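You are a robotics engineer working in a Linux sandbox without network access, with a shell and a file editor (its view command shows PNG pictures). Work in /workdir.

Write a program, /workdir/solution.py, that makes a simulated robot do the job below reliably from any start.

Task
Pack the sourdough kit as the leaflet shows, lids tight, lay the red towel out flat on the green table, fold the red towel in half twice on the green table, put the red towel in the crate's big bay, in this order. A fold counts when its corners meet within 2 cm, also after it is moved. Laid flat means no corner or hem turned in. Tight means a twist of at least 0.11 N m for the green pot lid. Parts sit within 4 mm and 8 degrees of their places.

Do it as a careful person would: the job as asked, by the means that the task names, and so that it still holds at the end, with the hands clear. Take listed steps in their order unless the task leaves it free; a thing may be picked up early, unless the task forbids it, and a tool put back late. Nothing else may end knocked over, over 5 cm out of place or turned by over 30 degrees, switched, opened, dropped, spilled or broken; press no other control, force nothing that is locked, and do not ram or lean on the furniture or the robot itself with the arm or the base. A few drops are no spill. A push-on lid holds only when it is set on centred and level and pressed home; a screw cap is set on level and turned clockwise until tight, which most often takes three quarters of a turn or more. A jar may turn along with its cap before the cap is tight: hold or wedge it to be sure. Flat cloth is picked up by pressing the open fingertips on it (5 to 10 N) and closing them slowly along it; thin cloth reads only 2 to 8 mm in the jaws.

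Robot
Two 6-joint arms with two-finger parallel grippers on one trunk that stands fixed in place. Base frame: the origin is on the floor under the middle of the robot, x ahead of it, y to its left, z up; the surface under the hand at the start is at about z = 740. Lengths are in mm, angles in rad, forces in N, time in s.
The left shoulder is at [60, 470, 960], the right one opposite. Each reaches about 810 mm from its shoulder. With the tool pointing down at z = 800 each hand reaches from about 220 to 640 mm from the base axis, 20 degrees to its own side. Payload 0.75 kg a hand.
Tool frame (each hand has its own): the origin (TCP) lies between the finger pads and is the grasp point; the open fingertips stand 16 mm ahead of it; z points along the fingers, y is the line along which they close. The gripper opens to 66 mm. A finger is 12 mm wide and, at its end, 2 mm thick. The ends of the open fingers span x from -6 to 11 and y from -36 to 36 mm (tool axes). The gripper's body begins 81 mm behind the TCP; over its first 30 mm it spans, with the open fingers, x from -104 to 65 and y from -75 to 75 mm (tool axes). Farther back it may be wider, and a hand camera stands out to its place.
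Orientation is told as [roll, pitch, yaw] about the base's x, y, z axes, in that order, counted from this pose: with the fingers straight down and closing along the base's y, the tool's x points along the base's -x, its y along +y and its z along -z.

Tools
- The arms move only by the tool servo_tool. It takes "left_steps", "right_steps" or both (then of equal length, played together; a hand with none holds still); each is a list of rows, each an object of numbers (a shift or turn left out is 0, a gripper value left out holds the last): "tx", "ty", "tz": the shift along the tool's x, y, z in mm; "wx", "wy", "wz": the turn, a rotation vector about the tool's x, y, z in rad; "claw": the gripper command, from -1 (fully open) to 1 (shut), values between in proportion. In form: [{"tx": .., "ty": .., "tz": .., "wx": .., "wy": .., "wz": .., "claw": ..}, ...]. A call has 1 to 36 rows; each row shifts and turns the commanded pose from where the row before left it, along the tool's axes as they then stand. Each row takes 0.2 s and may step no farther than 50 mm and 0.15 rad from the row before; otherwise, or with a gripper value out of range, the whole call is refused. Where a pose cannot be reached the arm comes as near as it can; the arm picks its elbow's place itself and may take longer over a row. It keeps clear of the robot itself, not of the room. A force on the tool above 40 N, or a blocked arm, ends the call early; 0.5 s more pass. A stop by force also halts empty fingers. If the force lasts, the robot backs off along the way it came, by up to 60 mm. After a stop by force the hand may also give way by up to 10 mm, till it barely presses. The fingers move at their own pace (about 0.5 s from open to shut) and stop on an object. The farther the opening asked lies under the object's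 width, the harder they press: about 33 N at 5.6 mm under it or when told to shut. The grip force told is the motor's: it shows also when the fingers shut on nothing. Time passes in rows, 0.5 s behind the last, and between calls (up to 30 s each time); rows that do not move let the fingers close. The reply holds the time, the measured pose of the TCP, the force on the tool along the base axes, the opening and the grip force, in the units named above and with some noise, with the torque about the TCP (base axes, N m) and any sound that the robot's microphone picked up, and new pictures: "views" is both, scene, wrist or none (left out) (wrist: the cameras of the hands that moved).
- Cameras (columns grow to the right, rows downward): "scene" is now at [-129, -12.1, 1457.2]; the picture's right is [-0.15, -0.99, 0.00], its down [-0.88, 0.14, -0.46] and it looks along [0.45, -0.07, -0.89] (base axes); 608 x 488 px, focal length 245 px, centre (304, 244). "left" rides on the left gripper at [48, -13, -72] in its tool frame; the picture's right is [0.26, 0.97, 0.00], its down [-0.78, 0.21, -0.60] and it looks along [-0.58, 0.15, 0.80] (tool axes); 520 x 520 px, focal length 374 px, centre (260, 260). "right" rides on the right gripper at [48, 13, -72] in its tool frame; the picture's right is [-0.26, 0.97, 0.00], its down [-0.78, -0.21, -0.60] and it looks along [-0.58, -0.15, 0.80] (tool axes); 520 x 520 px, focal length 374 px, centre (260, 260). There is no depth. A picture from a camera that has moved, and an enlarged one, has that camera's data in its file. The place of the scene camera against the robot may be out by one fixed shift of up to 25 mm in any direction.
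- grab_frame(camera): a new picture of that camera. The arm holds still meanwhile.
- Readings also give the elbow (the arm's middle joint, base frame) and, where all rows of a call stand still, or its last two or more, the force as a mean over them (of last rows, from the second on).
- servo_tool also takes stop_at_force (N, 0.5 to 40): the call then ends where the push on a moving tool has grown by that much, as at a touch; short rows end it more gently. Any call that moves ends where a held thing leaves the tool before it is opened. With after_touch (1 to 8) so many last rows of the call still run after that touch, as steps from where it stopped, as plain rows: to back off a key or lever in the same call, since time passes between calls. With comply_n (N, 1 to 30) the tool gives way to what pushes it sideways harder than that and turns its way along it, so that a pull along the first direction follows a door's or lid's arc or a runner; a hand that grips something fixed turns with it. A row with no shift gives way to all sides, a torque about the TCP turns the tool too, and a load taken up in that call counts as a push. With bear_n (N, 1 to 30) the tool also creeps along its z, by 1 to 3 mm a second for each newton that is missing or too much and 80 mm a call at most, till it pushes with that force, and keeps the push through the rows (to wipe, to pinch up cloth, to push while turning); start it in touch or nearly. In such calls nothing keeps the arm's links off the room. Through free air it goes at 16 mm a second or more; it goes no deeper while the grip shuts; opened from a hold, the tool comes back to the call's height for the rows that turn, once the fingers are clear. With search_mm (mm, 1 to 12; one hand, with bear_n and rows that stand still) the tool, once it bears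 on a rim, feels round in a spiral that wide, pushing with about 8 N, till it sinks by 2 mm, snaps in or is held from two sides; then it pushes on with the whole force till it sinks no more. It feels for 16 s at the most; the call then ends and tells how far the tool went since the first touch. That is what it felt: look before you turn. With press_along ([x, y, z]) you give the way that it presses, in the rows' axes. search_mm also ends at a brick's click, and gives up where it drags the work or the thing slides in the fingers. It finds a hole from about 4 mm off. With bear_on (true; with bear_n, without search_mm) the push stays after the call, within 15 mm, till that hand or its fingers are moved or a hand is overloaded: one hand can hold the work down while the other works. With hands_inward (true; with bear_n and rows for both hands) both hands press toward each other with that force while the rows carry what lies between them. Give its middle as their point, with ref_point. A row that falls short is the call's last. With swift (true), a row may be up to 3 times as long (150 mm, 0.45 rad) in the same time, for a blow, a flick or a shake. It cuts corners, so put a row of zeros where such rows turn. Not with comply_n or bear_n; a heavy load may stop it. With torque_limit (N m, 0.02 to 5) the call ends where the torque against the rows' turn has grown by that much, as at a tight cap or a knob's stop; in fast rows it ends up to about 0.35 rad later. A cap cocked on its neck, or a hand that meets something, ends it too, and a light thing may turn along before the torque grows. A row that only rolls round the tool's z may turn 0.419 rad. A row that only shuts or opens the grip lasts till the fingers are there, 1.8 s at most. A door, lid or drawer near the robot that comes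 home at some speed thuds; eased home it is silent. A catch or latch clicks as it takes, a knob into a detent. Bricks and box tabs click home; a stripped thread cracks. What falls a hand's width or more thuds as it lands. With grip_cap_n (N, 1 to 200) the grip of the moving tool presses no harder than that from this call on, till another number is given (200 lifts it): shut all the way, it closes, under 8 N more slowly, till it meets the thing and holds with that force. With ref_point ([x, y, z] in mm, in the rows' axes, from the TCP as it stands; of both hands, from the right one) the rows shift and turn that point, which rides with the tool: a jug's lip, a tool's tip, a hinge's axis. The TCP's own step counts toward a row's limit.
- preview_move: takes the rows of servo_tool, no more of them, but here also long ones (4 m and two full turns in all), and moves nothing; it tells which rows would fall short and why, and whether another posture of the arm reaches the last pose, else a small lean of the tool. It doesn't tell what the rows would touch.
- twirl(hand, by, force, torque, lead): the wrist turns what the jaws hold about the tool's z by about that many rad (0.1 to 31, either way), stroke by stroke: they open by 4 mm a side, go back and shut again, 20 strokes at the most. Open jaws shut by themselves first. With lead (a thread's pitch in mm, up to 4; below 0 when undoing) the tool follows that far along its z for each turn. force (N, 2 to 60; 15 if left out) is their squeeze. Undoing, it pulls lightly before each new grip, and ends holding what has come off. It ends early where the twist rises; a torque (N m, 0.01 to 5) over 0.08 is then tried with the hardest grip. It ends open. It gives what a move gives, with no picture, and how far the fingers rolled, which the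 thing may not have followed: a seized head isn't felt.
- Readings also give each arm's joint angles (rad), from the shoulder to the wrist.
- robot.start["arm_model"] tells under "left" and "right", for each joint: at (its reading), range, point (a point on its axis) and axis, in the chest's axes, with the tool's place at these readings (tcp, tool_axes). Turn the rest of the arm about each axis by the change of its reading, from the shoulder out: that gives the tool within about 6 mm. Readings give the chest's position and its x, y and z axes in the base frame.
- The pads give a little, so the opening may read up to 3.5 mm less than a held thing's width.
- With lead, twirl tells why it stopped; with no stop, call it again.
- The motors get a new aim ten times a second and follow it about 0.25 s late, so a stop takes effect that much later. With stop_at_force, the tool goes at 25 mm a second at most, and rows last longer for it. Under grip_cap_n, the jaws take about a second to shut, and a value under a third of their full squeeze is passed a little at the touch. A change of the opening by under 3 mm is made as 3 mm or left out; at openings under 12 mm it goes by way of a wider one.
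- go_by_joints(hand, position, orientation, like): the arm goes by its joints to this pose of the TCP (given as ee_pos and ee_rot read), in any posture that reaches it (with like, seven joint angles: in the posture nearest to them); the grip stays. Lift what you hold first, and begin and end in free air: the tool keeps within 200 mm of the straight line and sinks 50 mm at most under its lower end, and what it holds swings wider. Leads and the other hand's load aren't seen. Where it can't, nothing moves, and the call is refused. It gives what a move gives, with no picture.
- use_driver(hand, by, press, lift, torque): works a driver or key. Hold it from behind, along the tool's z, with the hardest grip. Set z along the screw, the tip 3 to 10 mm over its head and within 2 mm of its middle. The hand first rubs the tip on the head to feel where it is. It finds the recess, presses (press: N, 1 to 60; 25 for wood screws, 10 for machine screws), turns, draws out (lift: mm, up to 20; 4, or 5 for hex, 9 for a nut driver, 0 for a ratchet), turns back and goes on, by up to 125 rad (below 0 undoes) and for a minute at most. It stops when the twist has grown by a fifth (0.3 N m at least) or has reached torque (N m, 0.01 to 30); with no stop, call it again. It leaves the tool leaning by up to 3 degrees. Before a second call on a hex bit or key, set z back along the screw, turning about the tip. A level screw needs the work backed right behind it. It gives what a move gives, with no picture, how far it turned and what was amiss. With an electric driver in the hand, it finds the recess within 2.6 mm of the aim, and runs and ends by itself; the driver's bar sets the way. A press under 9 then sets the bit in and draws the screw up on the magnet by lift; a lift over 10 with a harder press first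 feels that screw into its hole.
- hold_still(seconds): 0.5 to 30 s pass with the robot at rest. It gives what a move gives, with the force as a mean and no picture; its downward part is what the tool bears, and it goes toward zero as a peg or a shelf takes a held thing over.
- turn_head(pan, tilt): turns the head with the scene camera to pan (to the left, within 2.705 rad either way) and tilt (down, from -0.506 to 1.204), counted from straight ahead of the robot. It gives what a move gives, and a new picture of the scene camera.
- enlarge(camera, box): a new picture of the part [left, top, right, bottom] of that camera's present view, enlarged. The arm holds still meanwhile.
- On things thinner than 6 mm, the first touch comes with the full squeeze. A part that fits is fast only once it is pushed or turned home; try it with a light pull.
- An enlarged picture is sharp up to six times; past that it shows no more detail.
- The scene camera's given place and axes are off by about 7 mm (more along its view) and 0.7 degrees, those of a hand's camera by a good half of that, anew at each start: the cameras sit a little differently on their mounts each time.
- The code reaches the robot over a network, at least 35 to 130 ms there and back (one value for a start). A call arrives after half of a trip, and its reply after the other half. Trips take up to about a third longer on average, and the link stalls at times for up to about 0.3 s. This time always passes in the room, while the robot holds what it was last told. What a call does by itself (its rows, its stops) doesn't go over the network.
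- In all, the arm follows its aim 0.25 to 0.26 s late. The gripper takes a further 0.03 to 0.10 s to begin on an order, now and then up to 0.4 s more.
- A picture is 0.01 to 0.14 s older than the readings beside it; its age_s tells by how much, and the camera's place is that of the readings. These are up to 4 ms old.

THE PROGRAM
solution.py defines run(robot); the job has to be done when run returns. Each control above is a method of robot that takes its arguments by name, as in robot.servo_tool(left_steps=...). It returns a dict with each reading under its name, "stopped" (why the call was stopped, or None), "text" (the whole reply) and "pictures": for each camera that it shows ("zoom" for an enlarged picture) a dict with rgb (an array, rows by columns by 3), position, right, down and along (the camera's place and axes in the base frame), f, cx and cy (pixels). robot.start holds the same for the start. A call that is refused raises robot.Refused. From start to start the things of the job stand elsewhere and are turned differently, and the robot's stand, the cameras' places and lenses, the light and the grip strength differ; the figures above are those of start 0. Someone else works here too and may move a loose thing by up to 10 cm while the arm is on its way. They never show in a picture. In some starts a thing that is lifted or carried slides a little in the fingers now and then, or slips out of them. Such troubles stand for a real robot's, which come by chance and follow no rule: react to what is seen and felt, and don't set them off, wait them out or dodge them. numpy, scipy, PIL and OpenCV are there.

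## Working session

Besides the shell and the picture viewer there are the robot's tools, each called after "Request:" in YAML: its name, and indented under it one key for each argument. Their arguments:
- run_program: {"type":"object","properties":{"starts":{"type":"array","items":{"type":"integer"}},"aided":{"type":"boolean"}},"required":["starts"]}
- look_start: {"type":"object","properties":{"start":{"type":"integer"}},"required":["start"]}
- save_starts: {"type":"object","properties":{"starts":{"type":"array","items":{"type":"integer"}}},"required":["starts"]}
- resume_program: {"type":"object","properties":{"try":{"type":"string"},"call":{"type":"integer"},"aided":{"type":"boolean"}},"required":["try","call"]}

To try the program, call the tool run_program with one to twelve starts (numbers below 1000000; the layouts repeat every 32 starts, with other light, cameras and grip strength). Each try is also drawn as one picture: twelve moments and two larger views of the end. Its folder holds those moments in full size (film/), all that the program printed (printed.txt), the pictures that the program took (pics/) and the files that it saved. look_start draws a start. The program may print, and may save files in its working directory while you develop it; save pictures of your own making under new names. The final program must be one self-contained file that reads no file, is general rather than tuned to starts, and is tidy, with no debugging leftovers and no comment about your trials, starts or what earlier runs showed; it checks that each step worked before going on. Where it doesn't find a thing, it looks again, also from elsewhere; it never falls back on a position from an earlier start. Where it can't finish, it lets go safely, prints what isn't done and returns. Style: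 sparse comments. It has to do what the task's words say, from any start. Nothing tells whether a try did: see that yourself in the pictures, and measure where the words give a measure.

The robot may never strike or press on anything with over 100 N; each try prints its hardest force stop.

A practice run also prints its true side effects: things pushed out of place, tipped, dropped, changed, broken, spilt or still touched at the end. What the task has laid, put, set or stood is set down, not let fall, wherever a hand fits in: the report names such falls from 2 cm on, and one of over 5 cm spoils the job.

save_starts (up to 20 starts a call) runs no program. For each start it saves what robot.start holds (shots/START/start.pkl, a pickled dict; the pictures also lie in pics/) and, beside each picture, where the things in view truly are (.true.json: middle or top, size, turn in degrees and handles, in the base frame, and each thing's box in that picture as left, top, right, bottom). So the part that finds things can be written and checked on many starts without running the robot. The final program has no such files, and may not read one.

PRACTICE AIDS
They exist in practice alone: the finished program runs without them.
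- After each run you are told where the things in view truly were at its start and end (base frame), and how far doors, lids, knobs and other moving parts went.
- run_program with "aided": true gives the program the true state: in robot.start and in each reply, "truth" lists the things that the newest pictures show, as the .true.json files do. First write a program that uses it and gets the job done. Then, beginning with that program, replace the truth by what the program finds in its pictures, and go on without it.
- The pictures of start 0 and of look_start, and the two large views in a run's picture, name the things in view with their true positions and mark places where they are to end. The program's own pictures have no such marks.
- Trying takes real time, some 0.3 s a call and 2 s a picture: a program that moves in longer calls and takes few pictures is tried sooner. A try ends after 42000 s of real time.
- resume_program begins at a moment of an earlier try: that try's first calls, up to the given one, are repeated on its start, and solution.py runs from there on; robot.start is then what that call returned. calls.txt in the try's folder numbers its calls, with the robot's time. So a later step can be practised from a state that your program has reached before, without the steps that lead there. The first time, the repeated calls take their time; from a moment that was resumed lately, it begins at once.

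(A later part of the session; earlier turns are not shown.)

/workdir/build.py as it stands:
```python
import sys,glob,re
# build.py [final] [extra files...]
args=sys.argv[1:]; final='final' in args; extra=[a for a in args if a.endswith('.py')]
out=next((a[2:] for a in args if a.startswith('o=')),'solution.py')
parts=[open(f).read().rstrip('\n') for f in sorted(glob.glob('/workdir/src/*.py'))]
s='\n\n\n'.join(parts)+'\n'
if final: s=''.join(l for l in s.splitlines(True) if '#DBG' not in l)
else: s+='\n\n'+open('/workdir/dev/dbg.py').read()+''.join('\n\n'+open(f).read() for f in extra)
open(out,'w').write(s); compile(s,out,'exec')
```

Request:
run_program:
  starts: [145,148,151,193,196,198,199,202,205,207,214,220]
  aided: true

```text
start 145: the program ran to its end; ended at 1796 s after 1236 calls; force stops 0; side effects: sk towel is still touched; picture: runs/057_start145/film.png
truly, at the start (base frame, mm): sourdough kit crate middle [538.0, -290.0, 758.0], turned -88.0 degrees; starter pot middle [318.0, 254.0, 771.0], turned 114.0 degrees; flour pot middle [637.0, 368.0, 768.0], turned 13.0 degrees; seed pot middle [595.0, 39.0, 765.0], turned 173.0 degrees; salt pot middle [571.0, 286.0, 762.0], turned 51.0 degrees; round flour brush middle [351.0, 125.0, 768.0], turned -95.0 degrees; small bowl scraper middle [474.0, 306.0, 776.0], turned -65.0 degrees; green pot lid middle [402.0, 438.0, 747.0], turned 161.0 degrees; yellow pot lid middle [607.0, 142.0, 747.0], turned -109.0 degrees; purple pot lid middle [499.0, 463.0, 747.0], turned -120.0 degrees; blue pot lid middle [499.0, 392.0, 747.0], turned -79.0 degrees; red towel middle [430.0, -18.0, 759.0], its own corners [[481.0, 31.0, 741.0], [550.0, -66.0, 741.0], [351.0, -27.0, 741.0],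 [335.0, 95.0, 751.0]], 27% lying open; green table top [600.0, -20.0, 740.0], turned -90.0 degrees; crate's big bay top [600.0, -288.0, 745.0], turned -88.0 degrees; scraper rest middle [474.0, 306.0, 749.0], turned -65.0 degrees
truly, at the end (base frame, mm): sourdough kit crate middle [494.0, -428.0, 758.0], turned -7.0 degrees; starter pot middle [398.0, -579.0, 776.0], turned 134.0 degrees; flour pot middle [474.0, -587.0, 773.0], turned 34.0 degrees; seed pot middle [551.0, -596.0, 770.0], turned 147.0 degrees; salt pot middle [560.0, -531.0, 767.0], turned 87.0 degrees; round flour brush middle [400.0, -512.0, 773.0], turned 3.0 degrees; small bowl scraper middle [483.0, -521.0, 775.0], turned 173.0 degrees; green pot lid middle [398.0, -579.0, 804.0], turned -60.0 degrees; yellow pot lid middle [474.0, -587.0, 798.0], turned -116.0 degrees; purple pot lid middle [551.0, -596.0, 792.0], turned -98.0 degrees; blue pot lid middle [560.0, -531.0, 786.0], turned -12.0 degrees; red towel middle [435.0, 7.0, 1094.0], its own corners [[410.0, 191.0, 1162.0], [408.0, 84.0, 910.0], [461.0, -162.0, 1092.0], [474.0, -68.0, 1022.0]], 14% lying open; green table top [600.0, -20.0, 740.0], turned -90.0 degrees; crate's big bay top [501.0, -367.0, 745.0], turned -7.0 degrees
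Not done: the practice run was cut off at its time cap.

start 148: the program ran to its end; ended at 2113 s after 1462 calls; force stops 1, the hardest at 42 N; side effects: sk towel is still touched; picture: runs/057_start148/film.png
truly, at the start (base frame, mm): sourdough kit crate middle [578.0, -406.0, 758.0], turned 146.0 degrees; starter pot middle [315.0, 317.0, 771.0], turned 136.0 degrees; flour pot middle [517.0, 103.0, 768.0], turned -97.0 degrees; seed pot middle [413.0, 65.0, 765.0], turned -48.0 degrees; salt pot middle [497.0, 358.0, 762.0], turned -58.0 degrees; round flour brush middle [470.0, 446.0, 768.0], turned -178.0 degrees; small bowl scraper middle [429.0, 330.0, 776.0], turned -83.0 degrees; green pot lid middle [646.0, 212.0, 747.0], turned 117.0 degrees; yellow pot lid middle [606.0, -120.0, 747.0], turned 149.0 degrees; purple pot lid middle [545.0, 268.0, 747.0], turned -104.0 degrees; blue pot lid middle [411.0, 138.0, 747.0], turned -32.0 degrees; red towel middle [430.0, -68.0, 759.0], its own corners [[481.0, -19.0, 741.0], [550.0, -116.0, 741.0], [351.0, -77.0, 741.0], [335.0, 45.0, 751.0]], 27% lying open; green table top [600.0, -70.0, 740.0], turned -90.0 degrees; crate's big bay top [543.0, -458.0, 745.0], turned 146.0 degrees; scraper rest middle [429.0, 330.0, 749.0], turned -83.0 degrees
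truly, at the end (base frame, mm): sourdough kit crate middle [459.0, -436.0, 758.0], turned 26.0 degrees; starter pot middle [461.0, -614.0, 776.0], turned -124.0 degrees; flour pot middle [531.0, -581.0, 773.0], turned 71.0 degrees; salt pot middle [572.0, -487.0, 767.0], turned 102.0 degrees; round flour brush middle [429.0, -558.0, 773.0], turned -32.0 degrees; small bowl scraper middle [500.0, -520.0, 775.0], turned 26.0 degrees; green pot lid middle [461.0, -614.0, 804.0], turned 82.0 degrees; blue pot lid middle [572.0, -487.0, 786.0], turned -156.0 degrees; red towel middle [437.0, 43.0, 743.0], its own corners [[577.0, 249.0, 745.0], [285.0, 235.0, 741.0], [283.0, -160.0, 741.0], [597.0, -136.0, 753.0]], 88% lying open; green table top [600.0, -70.0, 740.0], turned -90.0 degrees; crate's big bay top [432.0, -381.0, 745.0], turned 26.0 degrees; scraper rest middle [307.0, 495.0, 749.0], turned 1.0 degrees; sourdough kit leaflet middle [813.0, 240.0, 873.0], turned -90.0 degrees
Not done: the practice run was cut off at its time cap.

start 151: the program ran to its end; ended at 1677 s after 1451 calls; force stops 1, the hardest at 42 N; side effects: none; picture: runs/057_start151/film.png
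truly, at the start (base frame, mm): sourdough kit crate middle [525.0, -359.0, 758.0], turned -53.0 degrees; starter pot middle [595.0, 266.0, 771.0], turned 128.0 degrees; flour pot middle [504.0, 412.0, 768.0], turned 4.0 degrees; seed pot middle [534.0, 490.0, 765.0], turned -32.0 degrees; salt pot middle [538.0, 162.0, 762.0], turned -4.0 degrees; round flour brush middle [616.0, 120.0, 768.0], turned -81.0 degrees; small bowl scraper middle [478.0, 302.0, 776.0], turned -93.0 degrees; green pot lid middle [344.0, 444.0, 747.0], turned 95.0 degrees; yellow pot lid middle [396.0, 114.0, 747.0], turned 91.0 degrees; purple pot lid middle [433.0, 449.0, 747.0], turned 112.0 degrees; blue pot lid middle [324.0, 135.0, 747.0], turned -18.0 degrees; red towel middle [473.0, 12.0, 759.0], its own corners [[527.0, 66.0, 741.0], [595.0, -30.0, 744.0], [402.0, -1.0, 741.0], [389.0, 127.0, 760.0]], 27% lying open; green table top [600.0, -20.0, 740.0], turned -90.0 degrees; crate's big bay top [575.0, -321.0, 745.0], turned -53.0 degrees; scraper rest middle [478.0, 302.0, 749.0], turned -93.0 degrees
truly, at the end (base frame, mm): sourdough kit crate middle [534.0, -365.0, 758.0], turned -53.0 degrees; starter pot middle [358.0, -399.0, 776.0], turned -145.0 degrees; flour pot middle [406.0, -462.0, 773.0], turned -149.0 degrees; seed pot middle [451.0, -525.0, 770.0], turned -174.0 degrees; salt pot middle [505.0, -484.0, 767.0], turned -72.0 degrees; round flour brush middle [409.0, -356.0, 773.0], turned 132.0 degrees; small bowl scraper middle [460.0, -421.0, 775.0], turned 127.0 degrees; green pot lid middle [358.0, -399.0, 804.0], turned -150.0 degrees; yellow pot lid middle [349.0, -325.0, 760.0], turned 143.0 degrees; purple pot lid middle [433.0, 449.0, 747.0],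 turned 112.0 degrees; blue pot lid middle [324.0, 135.0, 747.0], turned -18.0 degrees; red towel middle [378.0, -140.0, 758.0], its own corners [[336.0, -186.0, 741.0], [437.0, -91.0, 741.0], [341.0, -159.0, 754.0], [314.0, -110.0, 741.0]], 18% lying open; green table top [600.0, -20.0, 740.0], turned -90.0 degrees; crate's big bay top [584.0, -328.0, 745.0], turned -53.0 degrees; scraper rest middle [477.0, 302.0, 749.0], turned -93.0 degrees
Not done: the kit is not packed, and the towel is not folded and put away (not packed: yellow lid, purple lid, blue lid).

start 193: the program ran to its end; ended at 1816 s after 1279 calls; force stops 1, the hardest at 40 N; side effects: sk towel is still touched; picture: runs/057_start193/film.png
truly, at the start (base frame, mm): sourdough kit crate middle [490.0, -236.0, 758.0], turned -83.0 degrees; starter pot middle [565.0, 334.0, 771.0], turned 120.0 degrees; flour pot middle [285.0, 454.0, 768.0], turned 164.0 degrees; seed pot middle [365.0, 254.0, 765.0], turned -178.0 degrees; salt pot middle [483.0, 188.0, 762.0], turned 87.0 degrees; round flour brush middle [568.0, 572.0, 768.0], turned -79.0 degrees; small bowl scraper middle [391.0, 368.0, 776.0], turned -114.0 degrees; green pot lid middle [267.0, 319.0, 747.0], turned -103.0 degrees; yellow pot lid middle [582.0, 444.0, 747.0], turned 42.0 degrees; purple pot lid middle [459.0, 267.0, 747.0], turned 72.0 degrees; blue pot lid middle [424.0, 461.0, 747.0], turned -175.0 degrees; red towel middle [380.0, 82.0, 759.0], its own corners [[431.0, 131.0, 741.0], [500.0, 34.0, 741.0], [301.0, 73.0, 741.0], [285.0, 195.0, 751.0]], 27% lying open; green table top [550.0, 80.0, 740.0], turned -90.0 degrees; crate's big bay top [551.0, -229.0, 745.0], turned -83.0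 degrees; scraper rest middle [391.0, 368.0, 749.0], turned -114.0 degrees
truly, at the end (base frame, mm): sourdough kit crate middle [478.0, -367.0, 758.0], turned -1.0 degrees; starter pot middle [398.0, -527.0, 776.0], turned 47.0 degrees; flour pot middle [475.0, -527.0, 773.0], turned 179.0 degrees; seed pot middle [553.0, -529.0, 770.0], turned -136.0 degrees; salt pot middle [554.0, -463.0, 767.0], turned 130.0 degrees; round flour brush middle [394.0, -461.0, 773.0], turned -96.0 degrees; small bowl scraper middle [475.0, -460.0, 775.0], turned 179.0 degrees; green pot lid middle [398.0, -527.0, 804.0], turned -165.0 degrees; yellow pot lid middle [475.0, -527.0, 798.0], turned 163.0 degrees; purple pot lid middle [553.0, -529.0, 792.0], turned 175.0 degrees; blue pot lid middle [554.0, -463.0, 786.0], turned 123.0 degrees; red towel middle [503.0, 47.0, 979.0], its own corners [[486.0, 221.0, 800.0], [491.0, 227.0, 1102.0], [515.0, -115.0, 1085.0], [517.0, -145.0, 825.0]], 14% lying open; green table top [550.0, 80.0, 740.0], turned -90.0 degrees; crate's big bay top [479.0, -305.0, 745.0], turned -1.0 degrees
Not done: the practice run was cut off at its time cap.

start 196: the program ran to its end; ended at 1716 s after 1176 calls; force stops 0; side effects: sk towel is still touched; picture: runs/057_start196/film.png
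truly, at the start (base frame, mm): sourdough kit crate middle [527.0, -310.0, 758.0], turned -172.0 degrees; starter pot middle [341.0, 184.0, 771.0], turned -135.0 degrees; flour pot middle [550.0, 250.0, 768.0], turned 4.0 degrees; seed pot middle [384.0, 318.0, 765.0], turned -81.0 degrees; salt pot middle [568.0, 33.0, 762.0], turned 38.0 degrees; round flour brush middle [329.0, 533.0, 768.0], turned -62.0 degrees; small bowl scraper middle [417.0, 414.0, 776.0], turned -104.0 degrees; green pot lid middle [506.0, 571.0, 747.0], turned -156.0 degrees; yellow pot lid middle [597.0, 413.0, 747.0], turned -67.0 degrees; purple pot lid middle [323.0, 449.0, 747.0], turned -36.0 degrees; blue pot lid middle [309.0, 301.0, 747.0], turned -41.0 degrees; red towel middle [380.0, 32.0, 759.0], its own corners [[431.0, 81.0, 741.0], [500.0, -16.0, 741.0], [301.0, 23.0, 741.0], [285.0, 145.0, 751.0]], 27% lying open; green table top [550.0, 30.0, 740.0], turned -90.0 degrees; crate's big bay top [536.0, -371.0, 745.0], turned -172.0 degrees; scraper rest middle [417.0, 414.0, 749.0], turned -104.0 degrees
truly, at the end (base frame, mm): sourdough kit crate middle [521.0, -416.0, 758.0], turned -1.0 degrees; starter pot middle [441.0, -578.0, 776.0], turned -70.0 degrees; flour pot middle [520.0, -578.0, 773.0], turned -133.0 degrees; seed pot middle [597.0, -579.0, 770.0], turned -5.0 degrees; salt pot middle [598.0, -513.0, 767.0], turned 141.0 degrees; round flour brush middle [437.0, -510.0, 773.0], turned -52.0 degrees; small bowl scraper middle [521.0, -509.0, 775.0], turned -1.0 degrees; green pot lid middle [441.0, -578.0, 804.0], turned -44.0 degrees; yellow pot lid middle [520.0, -578.0, 798.0], turned 5.0 degrees; purple pot lid middle [597.0, -579.0, 792.0],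 turned -33.0 degrees; blue pot lid middle [598.0, -513.0, 786.0], turned -39.0 degrees; red towel middle [245.0, 39.0, 966.0], its own corners [[194.0, 189.0, 1073.0], [270.0, 204.0, 854.0], [188.0, -74.0, 779.0], [211.0, -118.0, 1055.0]], 13% lying open; crate's big bay top [522.0, -354.0, 745.0], turned -1.0 degrees
Not done: the practice run was cut off at its time cap.

start 198: the program ran to its end; ended at 1879 s after 1267 calls; force stops 0; side effects: sk towel is still touched; picture: runs/057_start198/film.png
truly, at the start (base frame, mm): sourdough kit crate middle [605.0, -438.0, 758.0], turned -94.0 degrees; starter pot middle [589.0, 24.0, 771.0], turned 26.0 degrees; flour pot middle [647.0, 241.0, 768.0], turned 140.0 degrees; seed pot middle [354.0, 149.0, 765.0], turned -134.0 degrees; salt pot middle [629.0, -165.0, 762.0], turned 86.0 degrees; round flour brush middle [582.0, 107.0, 768.0], turned -3.0 degrees; small bowl scraper middle [394.0, 300.0, 776.0], turned -69.0 degrees; green pot lid middle [635.0, 358.0, 747.0], turned 20.0 degrees; yellow pot lid middle [507.0, 366.0, 747.0], turned 88.0 degrees; purple pot lid middle [353.0, 400.0, 747.0], turned 120.0 degrees; blue pot lid middle [487.0, 67.0, 747.0], turned 38.0 degrees; red towel middle [413.0, -109.0, 756.0], its own corners [[455.0, -69.0, 741.0], [544.0, -143.0, 752.0], [350.0, -121.0, 741.0], [319.0, -6.0, 741.0]], 28% lying open; green table top [600.0, -120.0, 740.0], turned -90.0 degrees; crate's big bay top [667.0, -442.0, 745.0], turned -94.0 degrees; scraper rest middle [394.0, 300.0, 749.0], turned -69.0 degrees
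truly, at the end (base frame, mm): sourdough kit crate middle [474.0, -480.0, 758.0], turned -9.0 degrees; round flour brush middle [378.0, -561.0, 773.0], turned 47.0 degrees; green pot lid middle [372.0, -628.0, 804.0], turned 105.0 degrees; yellow pot lid middle [449.0, -638.0, 798.0], turned 121.0 degrees; purple pot lid middle [526.0, -650.0, 792.0], turned 97.0 degrees; red towel middle [505.0, 62.0, 751.0], its own corners [[598.0, 102.0, 741.0], [546.0, 110.0, 743.0], [351.0, 58.0, 743.0], [407.0, 8.0, 741.0]], 28% lying open; green table top [600.0, -120.0, 740.0], turned -90.0 degrees; crate's big bay top [483.0, -418.0, 745.0], turned -9.0 degrees; sourdough kit leaflet middle [815.0, 209.0, 873.0], turned -89.0 degrees; scraper rest middle [304.0, 448.0, 749.0], turned 0.0 degrees
Not done: the practice run was cut off at its time cap.

start 199: the program ran to its end; ended at 1688 s after 1147 calls; force stops 0; side effects: sk towel is still touched; picture: runs/057_start199/film.png
truly, at the start (base frame, mm): sourdough kit crate middle [543.0, -442.0, 758.0], turned 74.0 degrees; starter pot middle [582.0, 95.0, 771.0], turned -18.0 degrees; flour pot middle [350.0, 84.0, 768.0], turned -68.0 degrees; seed pot middle [590.0, 296.0, 765.0], turned 46.0 degrees; salt pot middle [501.0, 41.0, 762.0], turned -109.0 degrees; round flour brush middle [386.0, 282.0, 768.0], turned -98.0 degrees; small bowl scraper middle [456.0, 287.0, 776.0], turned -89.0 degrees; green pot lid middle [338.0, 368.0, 747.0], turned 7.0 degrees; yellow pot lid middle [611.0, -72.0, 747.0], turned -1.0 degrees; purple pot lid middle [294.0, 275.0, 747.0], turned 21.0 degrees; blue pot lid middle [436.0, 71.0, 747.0], turned -172.0 degrees; red towel middle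 [341.0, -98.0, 757.0], its own corners [[397.0, -60.0, 741.0], [464.0, -151.0, 750.0], [270.0, -111.0, 741.0], [280.0, 28.0, 742.0]], 30% lying open; green table top [550.0, -70.0, 740.0], turned -90.0 degrees; crate's big bay top [483.0, -425.0, 745.0], turned 74.0 degrees; scraper rest middle [456.0, 287.0, 749.0], turned -89.0 degrees
truly, at the end (base frame, mm): sourdough kit crate middle [479.0, -436.0, 758.0], turned 21.0 degrees; starter pot middle [464.0, -613.0, 776.0], turned 112.0 degrees; flour pot middle [538.0, -586.0, 773.0], turned 133.0 degrees; seed pot middle [611.0, -558.0, 770.0], turned -128.0 degrees; salt pot middle [587.0, -496.0, 767.0], turned -149.0 degrees; round flour brush middle [437.0, -554.0, 773.0], turned 179.0 degrees; small bowl scraper middle [513.0, -521.0, 775.0], turned -159.0 degrees; green pot lid middle [464.0, -613.0, 804.0], turned -150.0 degrees; yellow pot lid middle [538.0, -586.0, 798.0], turned -129.0 degrees; purple pot lid middle [611.0, -558.0, 792.0], turned -79.0 degrees; blue pot lid middle [587.0, -496.0, 786.0], turned 120.0 degrees; red towel middle [491.0, -52.0, 775.0], its own corners [[431.0, -61.0, 741.0], [351.0, 51.0, 743.0], [445.0, -103.0, 750.0], [577.0, -128.0, 909.0]], 30% lying open; green table top [550.0, -70.0, 740.0], turned -90.0 degrees; crate's big bay top [456.0, -378.0, 745.0], turned 21.0 degrees
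Not done: the practice run was cut off at its time cap.

start 202: the program ran to its end; ended at 1301 s after 749 calls; force stops 0; side effects: none; picture: runs/057_start202/film.png
truly, at the start (base frame, mm): sourdough kit crate middle [568.0, -272.0, 758.0], turned 57.0 degrees; starter pot middle [577.0, 436.0, 771.0], turned -83.0 degrees; flour pot middle [329.0, 559.0, 768.0], turned 99.0 degrees; seed pot middle [663.0, 446.0, 765.0], turned -128.0 degrees; salt pot middle [674.0, 184.0, 762.0], turned -143.0 degrees; round flour brush middle [582.0, 232.0, 768.0], turned -7.0 degrees; small bowl scraper middle [305.0, 435.0, 776.0], turned -86.0 degrees; green pot lid middle [409.0, 451.0, 747.0], turned -75.0 degrees; yellow pot lid middle [494.0, 332.0, 747.0], turned 78.0 degrees; purple pot lid middle [353.0, 287.0, 747.0], turned -14.0 degrees; blue pot lid middle [599.0, 100.0, 747.0], turned 80.0 degrees; red towel middle [406.0, 58.0, 758.0], its own corners [[461.0, 75.0, 741.0], [524.0, 0.0, 759.0], [342.0, 39.0, 741.0], [322.0, 189.0, 741.0]], 29% lying open; green table top [600.0, 80.0, 740.0], turned -90.0 degrees; crate's big bay top [515.0, -238.0, 745.0], turned 57.0 degrees; scraper rest middle [305.0, 435.0, 749.0], turned -86.0 degrees
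truly, at the end (base frame, mm): sourdough kit crate middle [455.0, -295.0, 758.0], turned 37.0 degrees; starter pot middle [577.0, 436.0, 771.0], turned -83.0 degrees; flour pot middle [329.0, 559.0, 768.0], turned 99.0 degrees; seed pot middle [663.0, 446.0, 765.0], turned -128.0 degrees; salt pot middle [674.0, 184.0, 762.0], turned -143.0 degrees; round flour brush middle [446.0, -421.0, 773.0], turned -138.0 degrees; small bowl scraper middle [511.0, -369.0, 775.0], turned 38.0 degrees; green pot lid middle [409.0, 451.0, 747.0], turned -75.0 degrees; yellow pot lid middle [494.0, 332.0, 747.0], turned 78.0 degrees; purple pot lid middle [353.0, 287.0, 747.0], turned -14.0 degrees; blue pot lid middle [599.0, 100.0, 747.0], turned 80.0 degrees; red towel middle [614.0, 288.0, 761.0], its own corners [[604.0, 269.0, 741.0], [615.0, 337.0, 767.0], [551.0, 290.0, 741.0], [601.0, 298.0, 745.0]], 13% lying open; green table top [600.0, 80.0, 740.0], turned -90.0 degrees; crate's big bay top [417.0, -246.0, 745.0], turned 37.0 degrees; scraper rest middle [305.0, 435.0, 749.0], turned -87.0 degrees
Not done: the kit is not packed, and the towel is not folded and put away (not packed: brush, green pot, yellow pot, purple pot, blue pot, green lid, yellow lid, purple lid, blue lid).

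start 205: the program ran to its end; ended at 1784 s after 1266 calls; force stops 2, the hardest at 48 N; side effects: sk towel is still touched; picture: runs/057_start205/film.png
truly, at the start (base frame, mm): sourdough kit crate middle [490.0, -499.0, 758.0], turned -168.0 degrees; starter pot middle [497.0, 241.0, 771.0], turned 110.0 degrees; flour pot middle [378.0, 50.0, 768.0], turned -121.0 degrees; seed pot middle [558.0, 94.0, 765.0], turned -13.0 degrees; salt pot middle [481.0, 74.0, 762.0], turned 94.0 degrees; round flour brush middle [502.0, -6.0, 768.0], turned -4.0 degrees; small bowl scraper middle [282.0, 192.0, 776.0], turned -91.0 degrees; green pot lid middle [277.0, 40.0, 747.0], turned 1.0 degrees; yellow pot lid middle [308.0, 343.0, 747.0], turned -132.0 degrees; purple pot lid middle [388.0, 168.0, 747.0], turned 86.0 degrees; blue pot lid middle [601.0, 365.0, 747.0], turned 27.0 degrees; red towel middle [403.0, -145.0, 758.0], its own corners [[456.0, -92.0, 741.0], [509.0, -198.0, 746.0], [323.0, -150.0, 741.0], [338.0, -36.0, 741.0]], 26% lying open; green table top [550.0, -170.0, 740.0], turned -90.0 degrees; crate's big bay top [502.0, -559.0, 745.0], turned -168.0 degrees; scraper rest middle [282.0, 192.0, 749.0], turned -91.0 degrees
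truly, at the end (base frame, mm): sourdough kit crate middle [472.0, -463.0, 758.0], turned -4.0 degrees; starter pot middle [382.0, -617.0, 776.0], turned 133.0 degrees; flour pot middle [459.0, -623.0, 773.0], turned -20.0 degrees; seed pot middle [537.0, -628.0, 770.0], turned 63.0 degrees; salt pot middle [542.0, -562.0, 767.0], turned 164.0 degrees; round flour brush middle [383.0, -550.0, 773.0], turned 118.0 degrees; small bowl scraper middle [465.0, -558.0, 775.0], turned -4.0 degrees; green pot lid middle [382.0, -617.0, 804.0], turned -55.0 degrees; yellow pot lid middle [459.0, -623.0, 798.0], turned -77.0 degrees; purple pot lid middle [537.0, -628.0, 792.0], turned -159.0 degrees; blue pot lid middle [542.0, -562.0, 786.0], turned 4.0 degrees; red towel middle [406.0, 49.0, 1126.0], its own corners [[451.0, 1.0, 1003.0], [399.0, -1.0, 909.0], [437.0, 129.0, 1077.0], [365.0, 68.0, 1255.0]], 12% lying open; green table top [550.0, -170.0, 740.0], turned -90.0 degrees; crate's big bay top [477.0, -401.0, 745.0], turned -4.0 degrees
Not done: the practice run was cut off at its time cap.

start 207: the program ran to its end; ended at 1912 s after 1367 calls; force stops 0; side effects: sk towel is still touched; picture: runs/057_start207/film.png
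truly, at the start (base frame, mm): sourdough kit crate middle [576.0, -568.0, 758.0], turned 106.0 degrees; starter pot middle [321.0, 129.0, 771.0], turned -33.0 degrees; flour pot middle [365.0, -48.0, 768.0], turned 156.0 degrees; seed pot middle [621.0, 119.0, 765.0], turned -23.0 degrees; salt pot middle [392.0, 35.0, 762.0], turned 79.0 degrees; round flour brush middle [624.0, 12.0, 768.0], turned -46.0 degrees; small bowl scraper middle [455.0, 130.0, 776.0], turned -101.0 degrees; green pot lid middle [349.0, 302.0, 747.0], turned 32.0 degrees; yellow pot lid middle [436.0, 274.0, 747.0], turned 78.0 degrees; purple pot lid middle [527.0, -11.0, 747.0], turned 130.0 degrees; blue pot lid middle [649.0, -114.0, 747.0], turned 165.0 degrees; red towel middle [420.0, -238.0, 757.0], its own corners [[467.0, -209.0, 741.0], [547.0, -256.0, 746.0], [344.0, -270.0, 741.0], [321.0, -144.0, 741.0]], 28% lying open; green table top [600.0, -220.0, 740.0], turned -90.0 degrees; crate's big bay top [516.0, -585.0, 745.0], turned 106.0 degrees
truly, at the end (base frame, mm): sourdough kit crate middle [529.0, -467.0, 758.0], turned 23.0 degrees; seed pot middle [664.0, -585.0, 770.0], turned -165.0 degrees; salt pot middle [638.0, -524.0, 767.0], turned 12.0 degrees; small bowl scraper middle [566.0, -552.0, 775.0], turned -156.0 degrees; green pot lid middle [519.0, -645.0, 804.0], turned -1.0 degrees; yellow pot lid middle [592.0, -616.0, 798.0], turned -126.0 degrees; purple pot lid middle [664.0, -585.0, 792.0], turned 4.0 degrees; blue pot lid middle [638.0, -524.0, 786.0], turned 157.0 degrees; red towel middle [122.0, -9.0, 1038.0], its own corners [[153.0, -211.0, 892.0], [114.0, -139.0, 1150.0], [120.0, 149.0, 1162.0], [150.0, 180.0, 871.0]], 17% lying open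; green table top [600.0, -220.0, 740.0], turned -90.0 degrees; crate's big bay top [505.0, -410.0, 745.0], turned 23.0 degrees
Not done: the practice run was cut off at its time cap.

start 214: the program ran to its end; ended at 2118 s after 1546 calls; force stops 0; side effects: sk towel is still touched; picture: runs/057_start214/film.png
truly, at the start (base frame, mm): sourdough kit crate middle [526.0, -515.0, 758.0], turned 180.0 degrees; starter pot middle [608.0, 69.0, 771.0], turned 156.0 degrees; flour pot middle [675.0, -157.0, 768.0], turned 171.0 degrees; seed pot middle [490.0, 357.0, 765.0], turned 122.0 degrees; salt pot middle [613.0, 162.0, 762.0], turned 88.0 degrees; round flour brush middle [378.0, 231.0, 768.0], turned 169.0 degrees; small bowl scraper middle [353.0, 123.0, 776.0], turned -84.0 degrees; green pot lid middle [390.0, 303.0, 747.0], turned -5.0 degrees; yellow pot lid middle [524.0, -105.0, 747.0], turned -3.0 degrees; purple pot lid middle [555.0, 274.0, 747.0], turned 161.0 degrees; blue pot lid middle [258.0, 308.0, 747.0], turned -137.0 degrees; red towel middle [388.0, -181.0, 757.0], its own corners [[448.0, -111.0, 741.0], [517.0, -213.0, 745.0], [344.0, -190.0, 741.0], [311.0, -79.0, 742.0]], 28% lying open; green table top [550.0, -170.0, 740.0], turned -90.0 degrees; crate's big bay top [525.0, -577.0, 745.0], turned 180.0 degrees
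truly, at the end (base frame, mm): sourdough kit crate middle [568.0, -404.0, 758.0], turned 34.0 degrees; starter pot middle [592.0, -581.0, 776.0], turned -133.0 degrees; flour pot middle [658.0, -539.0, 773.0], turned -6.0 degrees; round flour brush middle [552.0, -530.0, 773.0], turned -7.0 degrees; small bowl scraper middle [620.0, -482.0, 775.0], turned -146.0 degrees; green pot lid middle [592.0, -581.0, 804.0], turned -86.0 degrees; yellow pot lid middle [658.0, -539.0, 798.0], turned -135.0 degrees; blue pot lid middle [686.0, -441.0, 786.0], turned 136.0 degrees; red towel middle [374.0, 58.0, 858.0], its own corners [[378.0, 149.0, 792.0], [378.0, 147.0, 807.0], [366.0, 152.0, 759.0], [369.0, 136.0, 754.0]], 6% lying open; green table top [550.0, -170.0, 740.0], turned -90.0 degrees; crate's big bay top [534.0, -353.0, 745.0], turned 34.0 degrees; scraper rest middle [299.0, 398.0, 749.0], turned 0.0 degrees; sourdough kit leaflet middle [768.0, 149.0, 873.0], turned -92.0 degrees
Not done: the practice run was cut off at its time cap.

start 220: the program ran to its end; ended at 1790 s after 1263 calls; force stops 2, the hardest at 42 N; side effects: sk towel is still touched; picture: runs/057_start220/film.png
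truly, at the start (base frame, mm): sourdough kit crate middle [545.0, -294.0, 758.0], turned -95.0 degrees; starter pot middle [670.0, 81.0, 771.0], turned -143.0 degrees; flour pot middle [566.0, 340.0, 768.0], turned 47.0 degrees; seed pot middle [526.0, 220.0, 765.0], turned 131.0 degrees; salt pot middle [636.0, 183.0, 762.0], turned 158.0 degrees; round flour brush middle [340.0, 262.0, 768.0], turned -107.0 degrees; small bowl scraper middle [411.0, 329.0, 776.0], turned -84.0 degrees; green pot lid middle [435.0, 503.0, 747.0], turned -124.0 degrees; yellow pot lid middle [376.0, 181.0, 747.0], turned -118.0 degrees; purple pot lid middle [556.0, 453.0, 747.0], turned -68.0 degrees; blue pot lid middle [311.0, 349.0, 747.0], turned 21.0 degrees; red towel middle [430.0, -18.0, 759.0], its own corners [[481.0, 31.0, 741.0], [550.0, -66.0, 741.0], [351.0, -27.0, 741.0], [335.0, 95.0, 751.0]], 27% lying open; green table top [600.0, -20.0, 740.0], turned -90.0 degrees; crate's big bay top [606.0, -299.0, 745.0], turned -95.0 degrees; scraper rest middle [411.0, 329.0, 749.0], turned -84.0 degrees; sourdough kit leaflet middle [821.0, 335.0, 873.0], turned -91.0 degrees
truly, at the end (base frame, mm): sourdough kit crate middle [456.0, -431.0, 758.0], turned -6.0 degrees; starter pot middle [362.0, -584.0, 776.0], turned -148.0 degrees; flour pot middle [439.0, -590.0, 773.0], turned 57.0 degrees; seed pot middle [516.0, -599.0, 770.0], turned 170.0 degrees; salt pot middle [523.0, -533.0, 767.0], turned 76.0 degrees; round flour brush middle [364.0, -517.0, 773.0], turned -54.0 degrees; small bowl scraper middle [446.0, -526.0, 775.0], turned -6.0 degrees; green pot lid middle [362.0, -584.0, 804.0], turned 126.0 degrees; yellow pot lid middle [439.0, -590.0,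 798.0], turned -79.0 degrees; purple pot lid middle [516.0, -599.0, 792.0], turned -74.0 degrees; blue pot lid middle [523.0, -533.0, 786.0], turned 134.0 degrees; red towel middle [537.0, 97.0, 750.0], its own corners [[560.0, -100.0, 782.0], [567.0, 159.0, 752.0], [366.0, 256.0, 756.0], [568.0, 148.0, 764.0]], 28% lying open; green table top [600.0, -20.0, 740.0], turned -90.0 degrees; crate's big bay top [463.0, -369.0, 745.0], turned -6.0 degrees; sourdough kit leaflet middle [821.0, 335.0, 873.0], turned -91.0 degrees; scraper rest middle [305.0, 499.0, 749.0], turned 0.0 degrees
Not done: the practice run was cut off at its time cap.
```

```bash
cd /workdir; python3 build.py final; for d in runs/057_*; do echo "$d $(grep -h 'CHECKPOINT\|TOWEL TROUBLE\|SHIFT\|CAP' $d/out.txt | sed 's/ [0-9]*s CHECKPOINT / /; s/ [0-9]*s TOWEL TROUBLE the/ X/' | tr '\n' ';' | cut -c1-420) $(head -c 90 $d/printed.txt)"; done
```

```text
runs/057_start145 659 packed;750 aside;853 flat;883 fold1;906 X second fold is uneven;915 aside;1076 flat;1106 fold1;1154 X second fold is uneven;1163 aside;1236 1796s CAP; Not done: the practice run was cut off at its time cap.
runs/057_start148 815 packed;929 aside;1143 flat;1173 X first fold is uneven;1202 aside;1454 flat;1462 2113s CAP; Not done: the practice run was cut off at its time cap.
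runs/057_start151 724 899s SHIFT TOWEL yellow lid; Not done: the kit is not packed, and the towel is not folded and put away (not packed: yel
runs/057_start193 692 packed;785 aside;884 flat;914 fold1;941 X second fold is uneven;950 aside;1106 flat;1136 X first fold is uneven;1145 aside;1279 1816s CAP; Not done: the practice run was cut off at its time cap.
runs/057_start196 681 packed;807 aside;1176 1716s CAP; Not done: the practice run was cut off at its time cap.
runs/057_start198 663 packed;756 aside;856 flat;886 fold1;908 X second fold is uneven;917 aside;1042 flat;1072 X first fold is uneven;1081 aside;1189 flat;1219 X first fold is uneven;1228 aside;1267 1879s CAP; Not done: the practice run was cut off at its time cap.
runs/057_start199 624 packed;714 aside;1037 flat;1067 X first fold is uneven;1076 aside;1147 1688s CAP; Not done: the practice run was cut off at its time cap.
runs/057_start202 310 470s SHIFT TOWEL brush;406 665s SHIFT TOWEL brush;493 853s SHIFT TOWEL brush; Not done: the kit is not packed, and the towel is not folded and put away (not packed: bru
runs/057_start205 659 packed;793 aside;1009 flat;1039 fold1;1062 X second fold is uneven;1071 aside;1266 1784s CAP; Not done: the practice run was cut off at its time cap.
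runs/057_start207 708 packed;860 aside;1009 flat;1039 fold1;1061 X second fold is uneven;1090 aside;1367 1912s CAP; Not done: the practice run was cut off at its time cap.
runs/057_start214 667 packed;1004 aside;1496 flat;1524 fold1;1546 2118s CAP; Not done: the practice run was cut off at its time cap.
runs/057_start220 652 packed;743 aside;819 flat;849 fold1;871 fold2;983 X towel does not lie folded in the bay;992 aside;1263 1790s CAP; Not done: the practice run was cut off at its time cap.
```

```bash
cd /workdir && (timeout 25 python3 dev/t140.py | grep ^057 | cut -c1-220) ; echo ---; (timeout 25 python3 dev/t142.py | grep ^057 | cut -c1-220); echo ---; grep TROUBLE runs/057_start202/out.txt | head -12 | cut -c1-200; echo ---; grep -n "(18, 18), 4\|(24, 12), 7\|origin\[0\] + 48" src/*.py; cmp solution.py runs/final_057.py && echo same
```

```text
057_145 883 OK  [397 172 392 167] fl 2.1  [33 36 34 35 34 33 34 32 31 31 29 28 30 29] [F F F F] T  | 2:( -1, -3,5) 3:( -8, -4,1) g 8 | 0:( -3, -1,1) 1:(  0, -1,6) g 6
057_145 1106 OK  [395 176 397 166] fl 8.1  [35 38 38 38 38 37 35 33 34 33 33 31 31 35] [F F F F] T  | 0:(-12,  0,4) 1:( -8, -2,5) g 4 | 2:(  0, -3,5) 3:( -5, -2,1) g 7
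057_148 1173 REJ [395 178 386 176] fl 6.1  [49 50 49 50 44 47 47 45 45 45 42 39 38 34] [F F F F] F  | 2:( -4,  0,4) 3:(-27, -1,12) g23 | 0:( -6,  0,3) 1:( -6,  4,1) g 4
057_193 914 OK  [396 171 393 170] fl 8.3  [36 36 35 34 34 36 36 34 34 33 34 34 32 34] [F F F F] T  | 0:( -4, -4,1) 1:(  0,  0,2) g 6 | 2:(  4, -4,2) 3:( -3, -1,1) g 8
057_193 1136 REJ [395 172 396 172] fl 10.5  [21 20 20 19 23 29 38 34 33 32 34 34 31 29] [F F F F] F  | 2:(  0,  0,1) 3:(-38,  6,1) g40 | 0:( -5, -2,1) 1:(  0, -5,1) g 7
057_198 886 OK  [396 179 392 169] fl 12.8  [32 35 38 38 38 37 36 35 35 33 32 32 30 31] [F F F F] T  | 0:(-17, -3,2) 1:(-10,  0,3) g 7 | 2:(  4,  0,5) 3:( -5,  0,1) g10
057_198 1072 REJ [397 163 407 161] fl 15.0  [49 47 48 45 44 42 40 38 37 36 35 33 33 36] [ T  T F F] F  | 2:(-21, -1,2) 3:( -4, 12,6) g22 | 0:( -3,  0,1) 1:( -5,-16,11) g18
057_198 1219 REJ [395 172 391 182] fl 13.6  [53 48 40 41 40 37 37 37 35 34 34 33 32 32] [F  T  T F] F  | 2:(  0,  0,2) 3:(-31, -5,20) g36 | 0:(  2,-12,1) 1:( -8,  0,4) g15
057_199 1067 REJ [394 174 399 177] fl 13.6  [35 33 33 33 32 35 33 37 37 32 36 38 40 36] [F  T F  T] T  | 2:(-10, -1,1) 3:( -5, 10,1) g13 | 0:(-10,  0,8) 1:( -4, -7,4) g11
057_205 1039 OK  [397 169 394 175] fl 12.0  [33 33 34 35 34 33 32 34 35 35 35 34 28 32] [F F F F] T  | 2:( -2, -4,2) 3:( -7,  3,1) g 9 | 0:(-15,  2,7) 1:( -7, -5,1) g12
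057_207 1039 OK  [398 174 388 170] fl 5.9  [38 35 35 34 35 35 35 34 34 36 37 33 32 32] [F F F F] T  | 2:( -2,  2,3) 3:(  0,  1,7) g 4 | 0:( -4, -1,11) 1:( -7,  1,5) g 6
057_214 1524 OK  [392 172 392 167] fl 10.6  [34 31 31 35 33 33 33 32 32 34 32 32 29 27] [F F F F] T  | 0:(  3,  1,1) 1:(  6, 10,2) g 9 | 2:(  8,  5,1) 3:(  0,  6,1) g 8
057_220 849 OK  [395 170 391 171] fl 5.2  [32 32 33 35 36 35 35 34 34 34 34 34 35 33] [F F F F] T  | 2:( -9, -4,1) 3:( -4,  0,2) g 6 | 0:( -4,  0,3) 1:(-11, -1,1) g 7
---
057_145 906 REJ [180 195 191 206] 0.267 fl 17.4  True 33 [193 211] 0:(204,-26, 3) 1:(190,-15, 1) 2:(194, -1, 1) 3:(211,-24, 3) g 28 28 [['3.7', '4.8']]
057_145 1154 REJ [176 198 185 210] 0.264 fl 16.6  True 24 [187 212] 0:(211,-34,10) 1:(200,-15, 5) 2:(198, -3, 1) 3:(210,-20, 5) g 34 33 [['2.7', '4.1'], ['2.4', '3.4'], ['4.1', '3.4']]
057_193 941 REJ [185 205 217 207] 0.279 fl 38.6  True 2 [211 212] 0:(191,-14, 6) 1:(191,-14, 8) 2:(177, 25, 2) 3:(221,-28, 3) g 69 69 [['2.7', '4.2'], ['6.1', '4.2']]
057_198 908 REJ [173 204 195 202] 0.268 fl 14.4  True 27 [194 208] 0:(212,-32, 5) 1:(194,-14, 6) 2:(194,  4, 1) 3:(209,-11, 8) g 41 41 [['9.0', '3.9']]
057_205 1062 REJ [174 190 196 211] 0.262 fl 24.7  True 46 [195 213] 0:(215,-39, 1) 1:(182, -8, 1) 2:(192,  1, 3) 3:(185, -6, 2) g 47 47 [['3.6', '3.2']]
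057_207 1061 REJ [176 202 203 193] 0.267 fl 23.7  True 40 [200 206] 0:(171, 23, 1) 1:(177, 10, 6) 2:(189, -3,11) 3:(192, -6,14) g 38 36 [['3.2', '5.3']]
057_220 871 OK  [176 194 177 198] 0.252 fl 11.4  True 26 [181 210] 0:(178,  2, 1) 1:(192,-10, 2) 2:(199, -8, 5) 3:(178,  4, 7) g 25 25 [['4.1', '5.9']]
---
128 169s TROUBLE the brush slipped out of the fingers
194 261s TROUBLE the brush is no longer where it was
206 280s TROUBLE the brush is no longer where it was
218 301s TROUBLE the brush is no longer where it was
230 321s TROUBLE the brush is no longer where it was
242 341s TROUBLE the brush is no longer where it was
254 360s TROUBLE the brush is no longer where it was
266 381s TROUBLE the brush is no longer where it was
278 401s TROUBLE the brush is no longer where it was
332 515s TROUBLE the brush is no longer where it was
364 584s TROUBLE the brush is nowhere to be seen
374 598s TROUBLE the brush is no longer where it was
---
src/75_fold.py:563:        drape = self.halve(Drape(self.hands, (SHORT - GAPE) / 2, gape=38, stride=8), [3, 1], (18, 18), 4)
src/75_fold.py:576:        self.halve(drape, [2, 0], (24, 12), 7)
src/75_fold.py:578:        drape.fling(np.array([self.origin[0] + 48, 40, TABLE]))
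same
```

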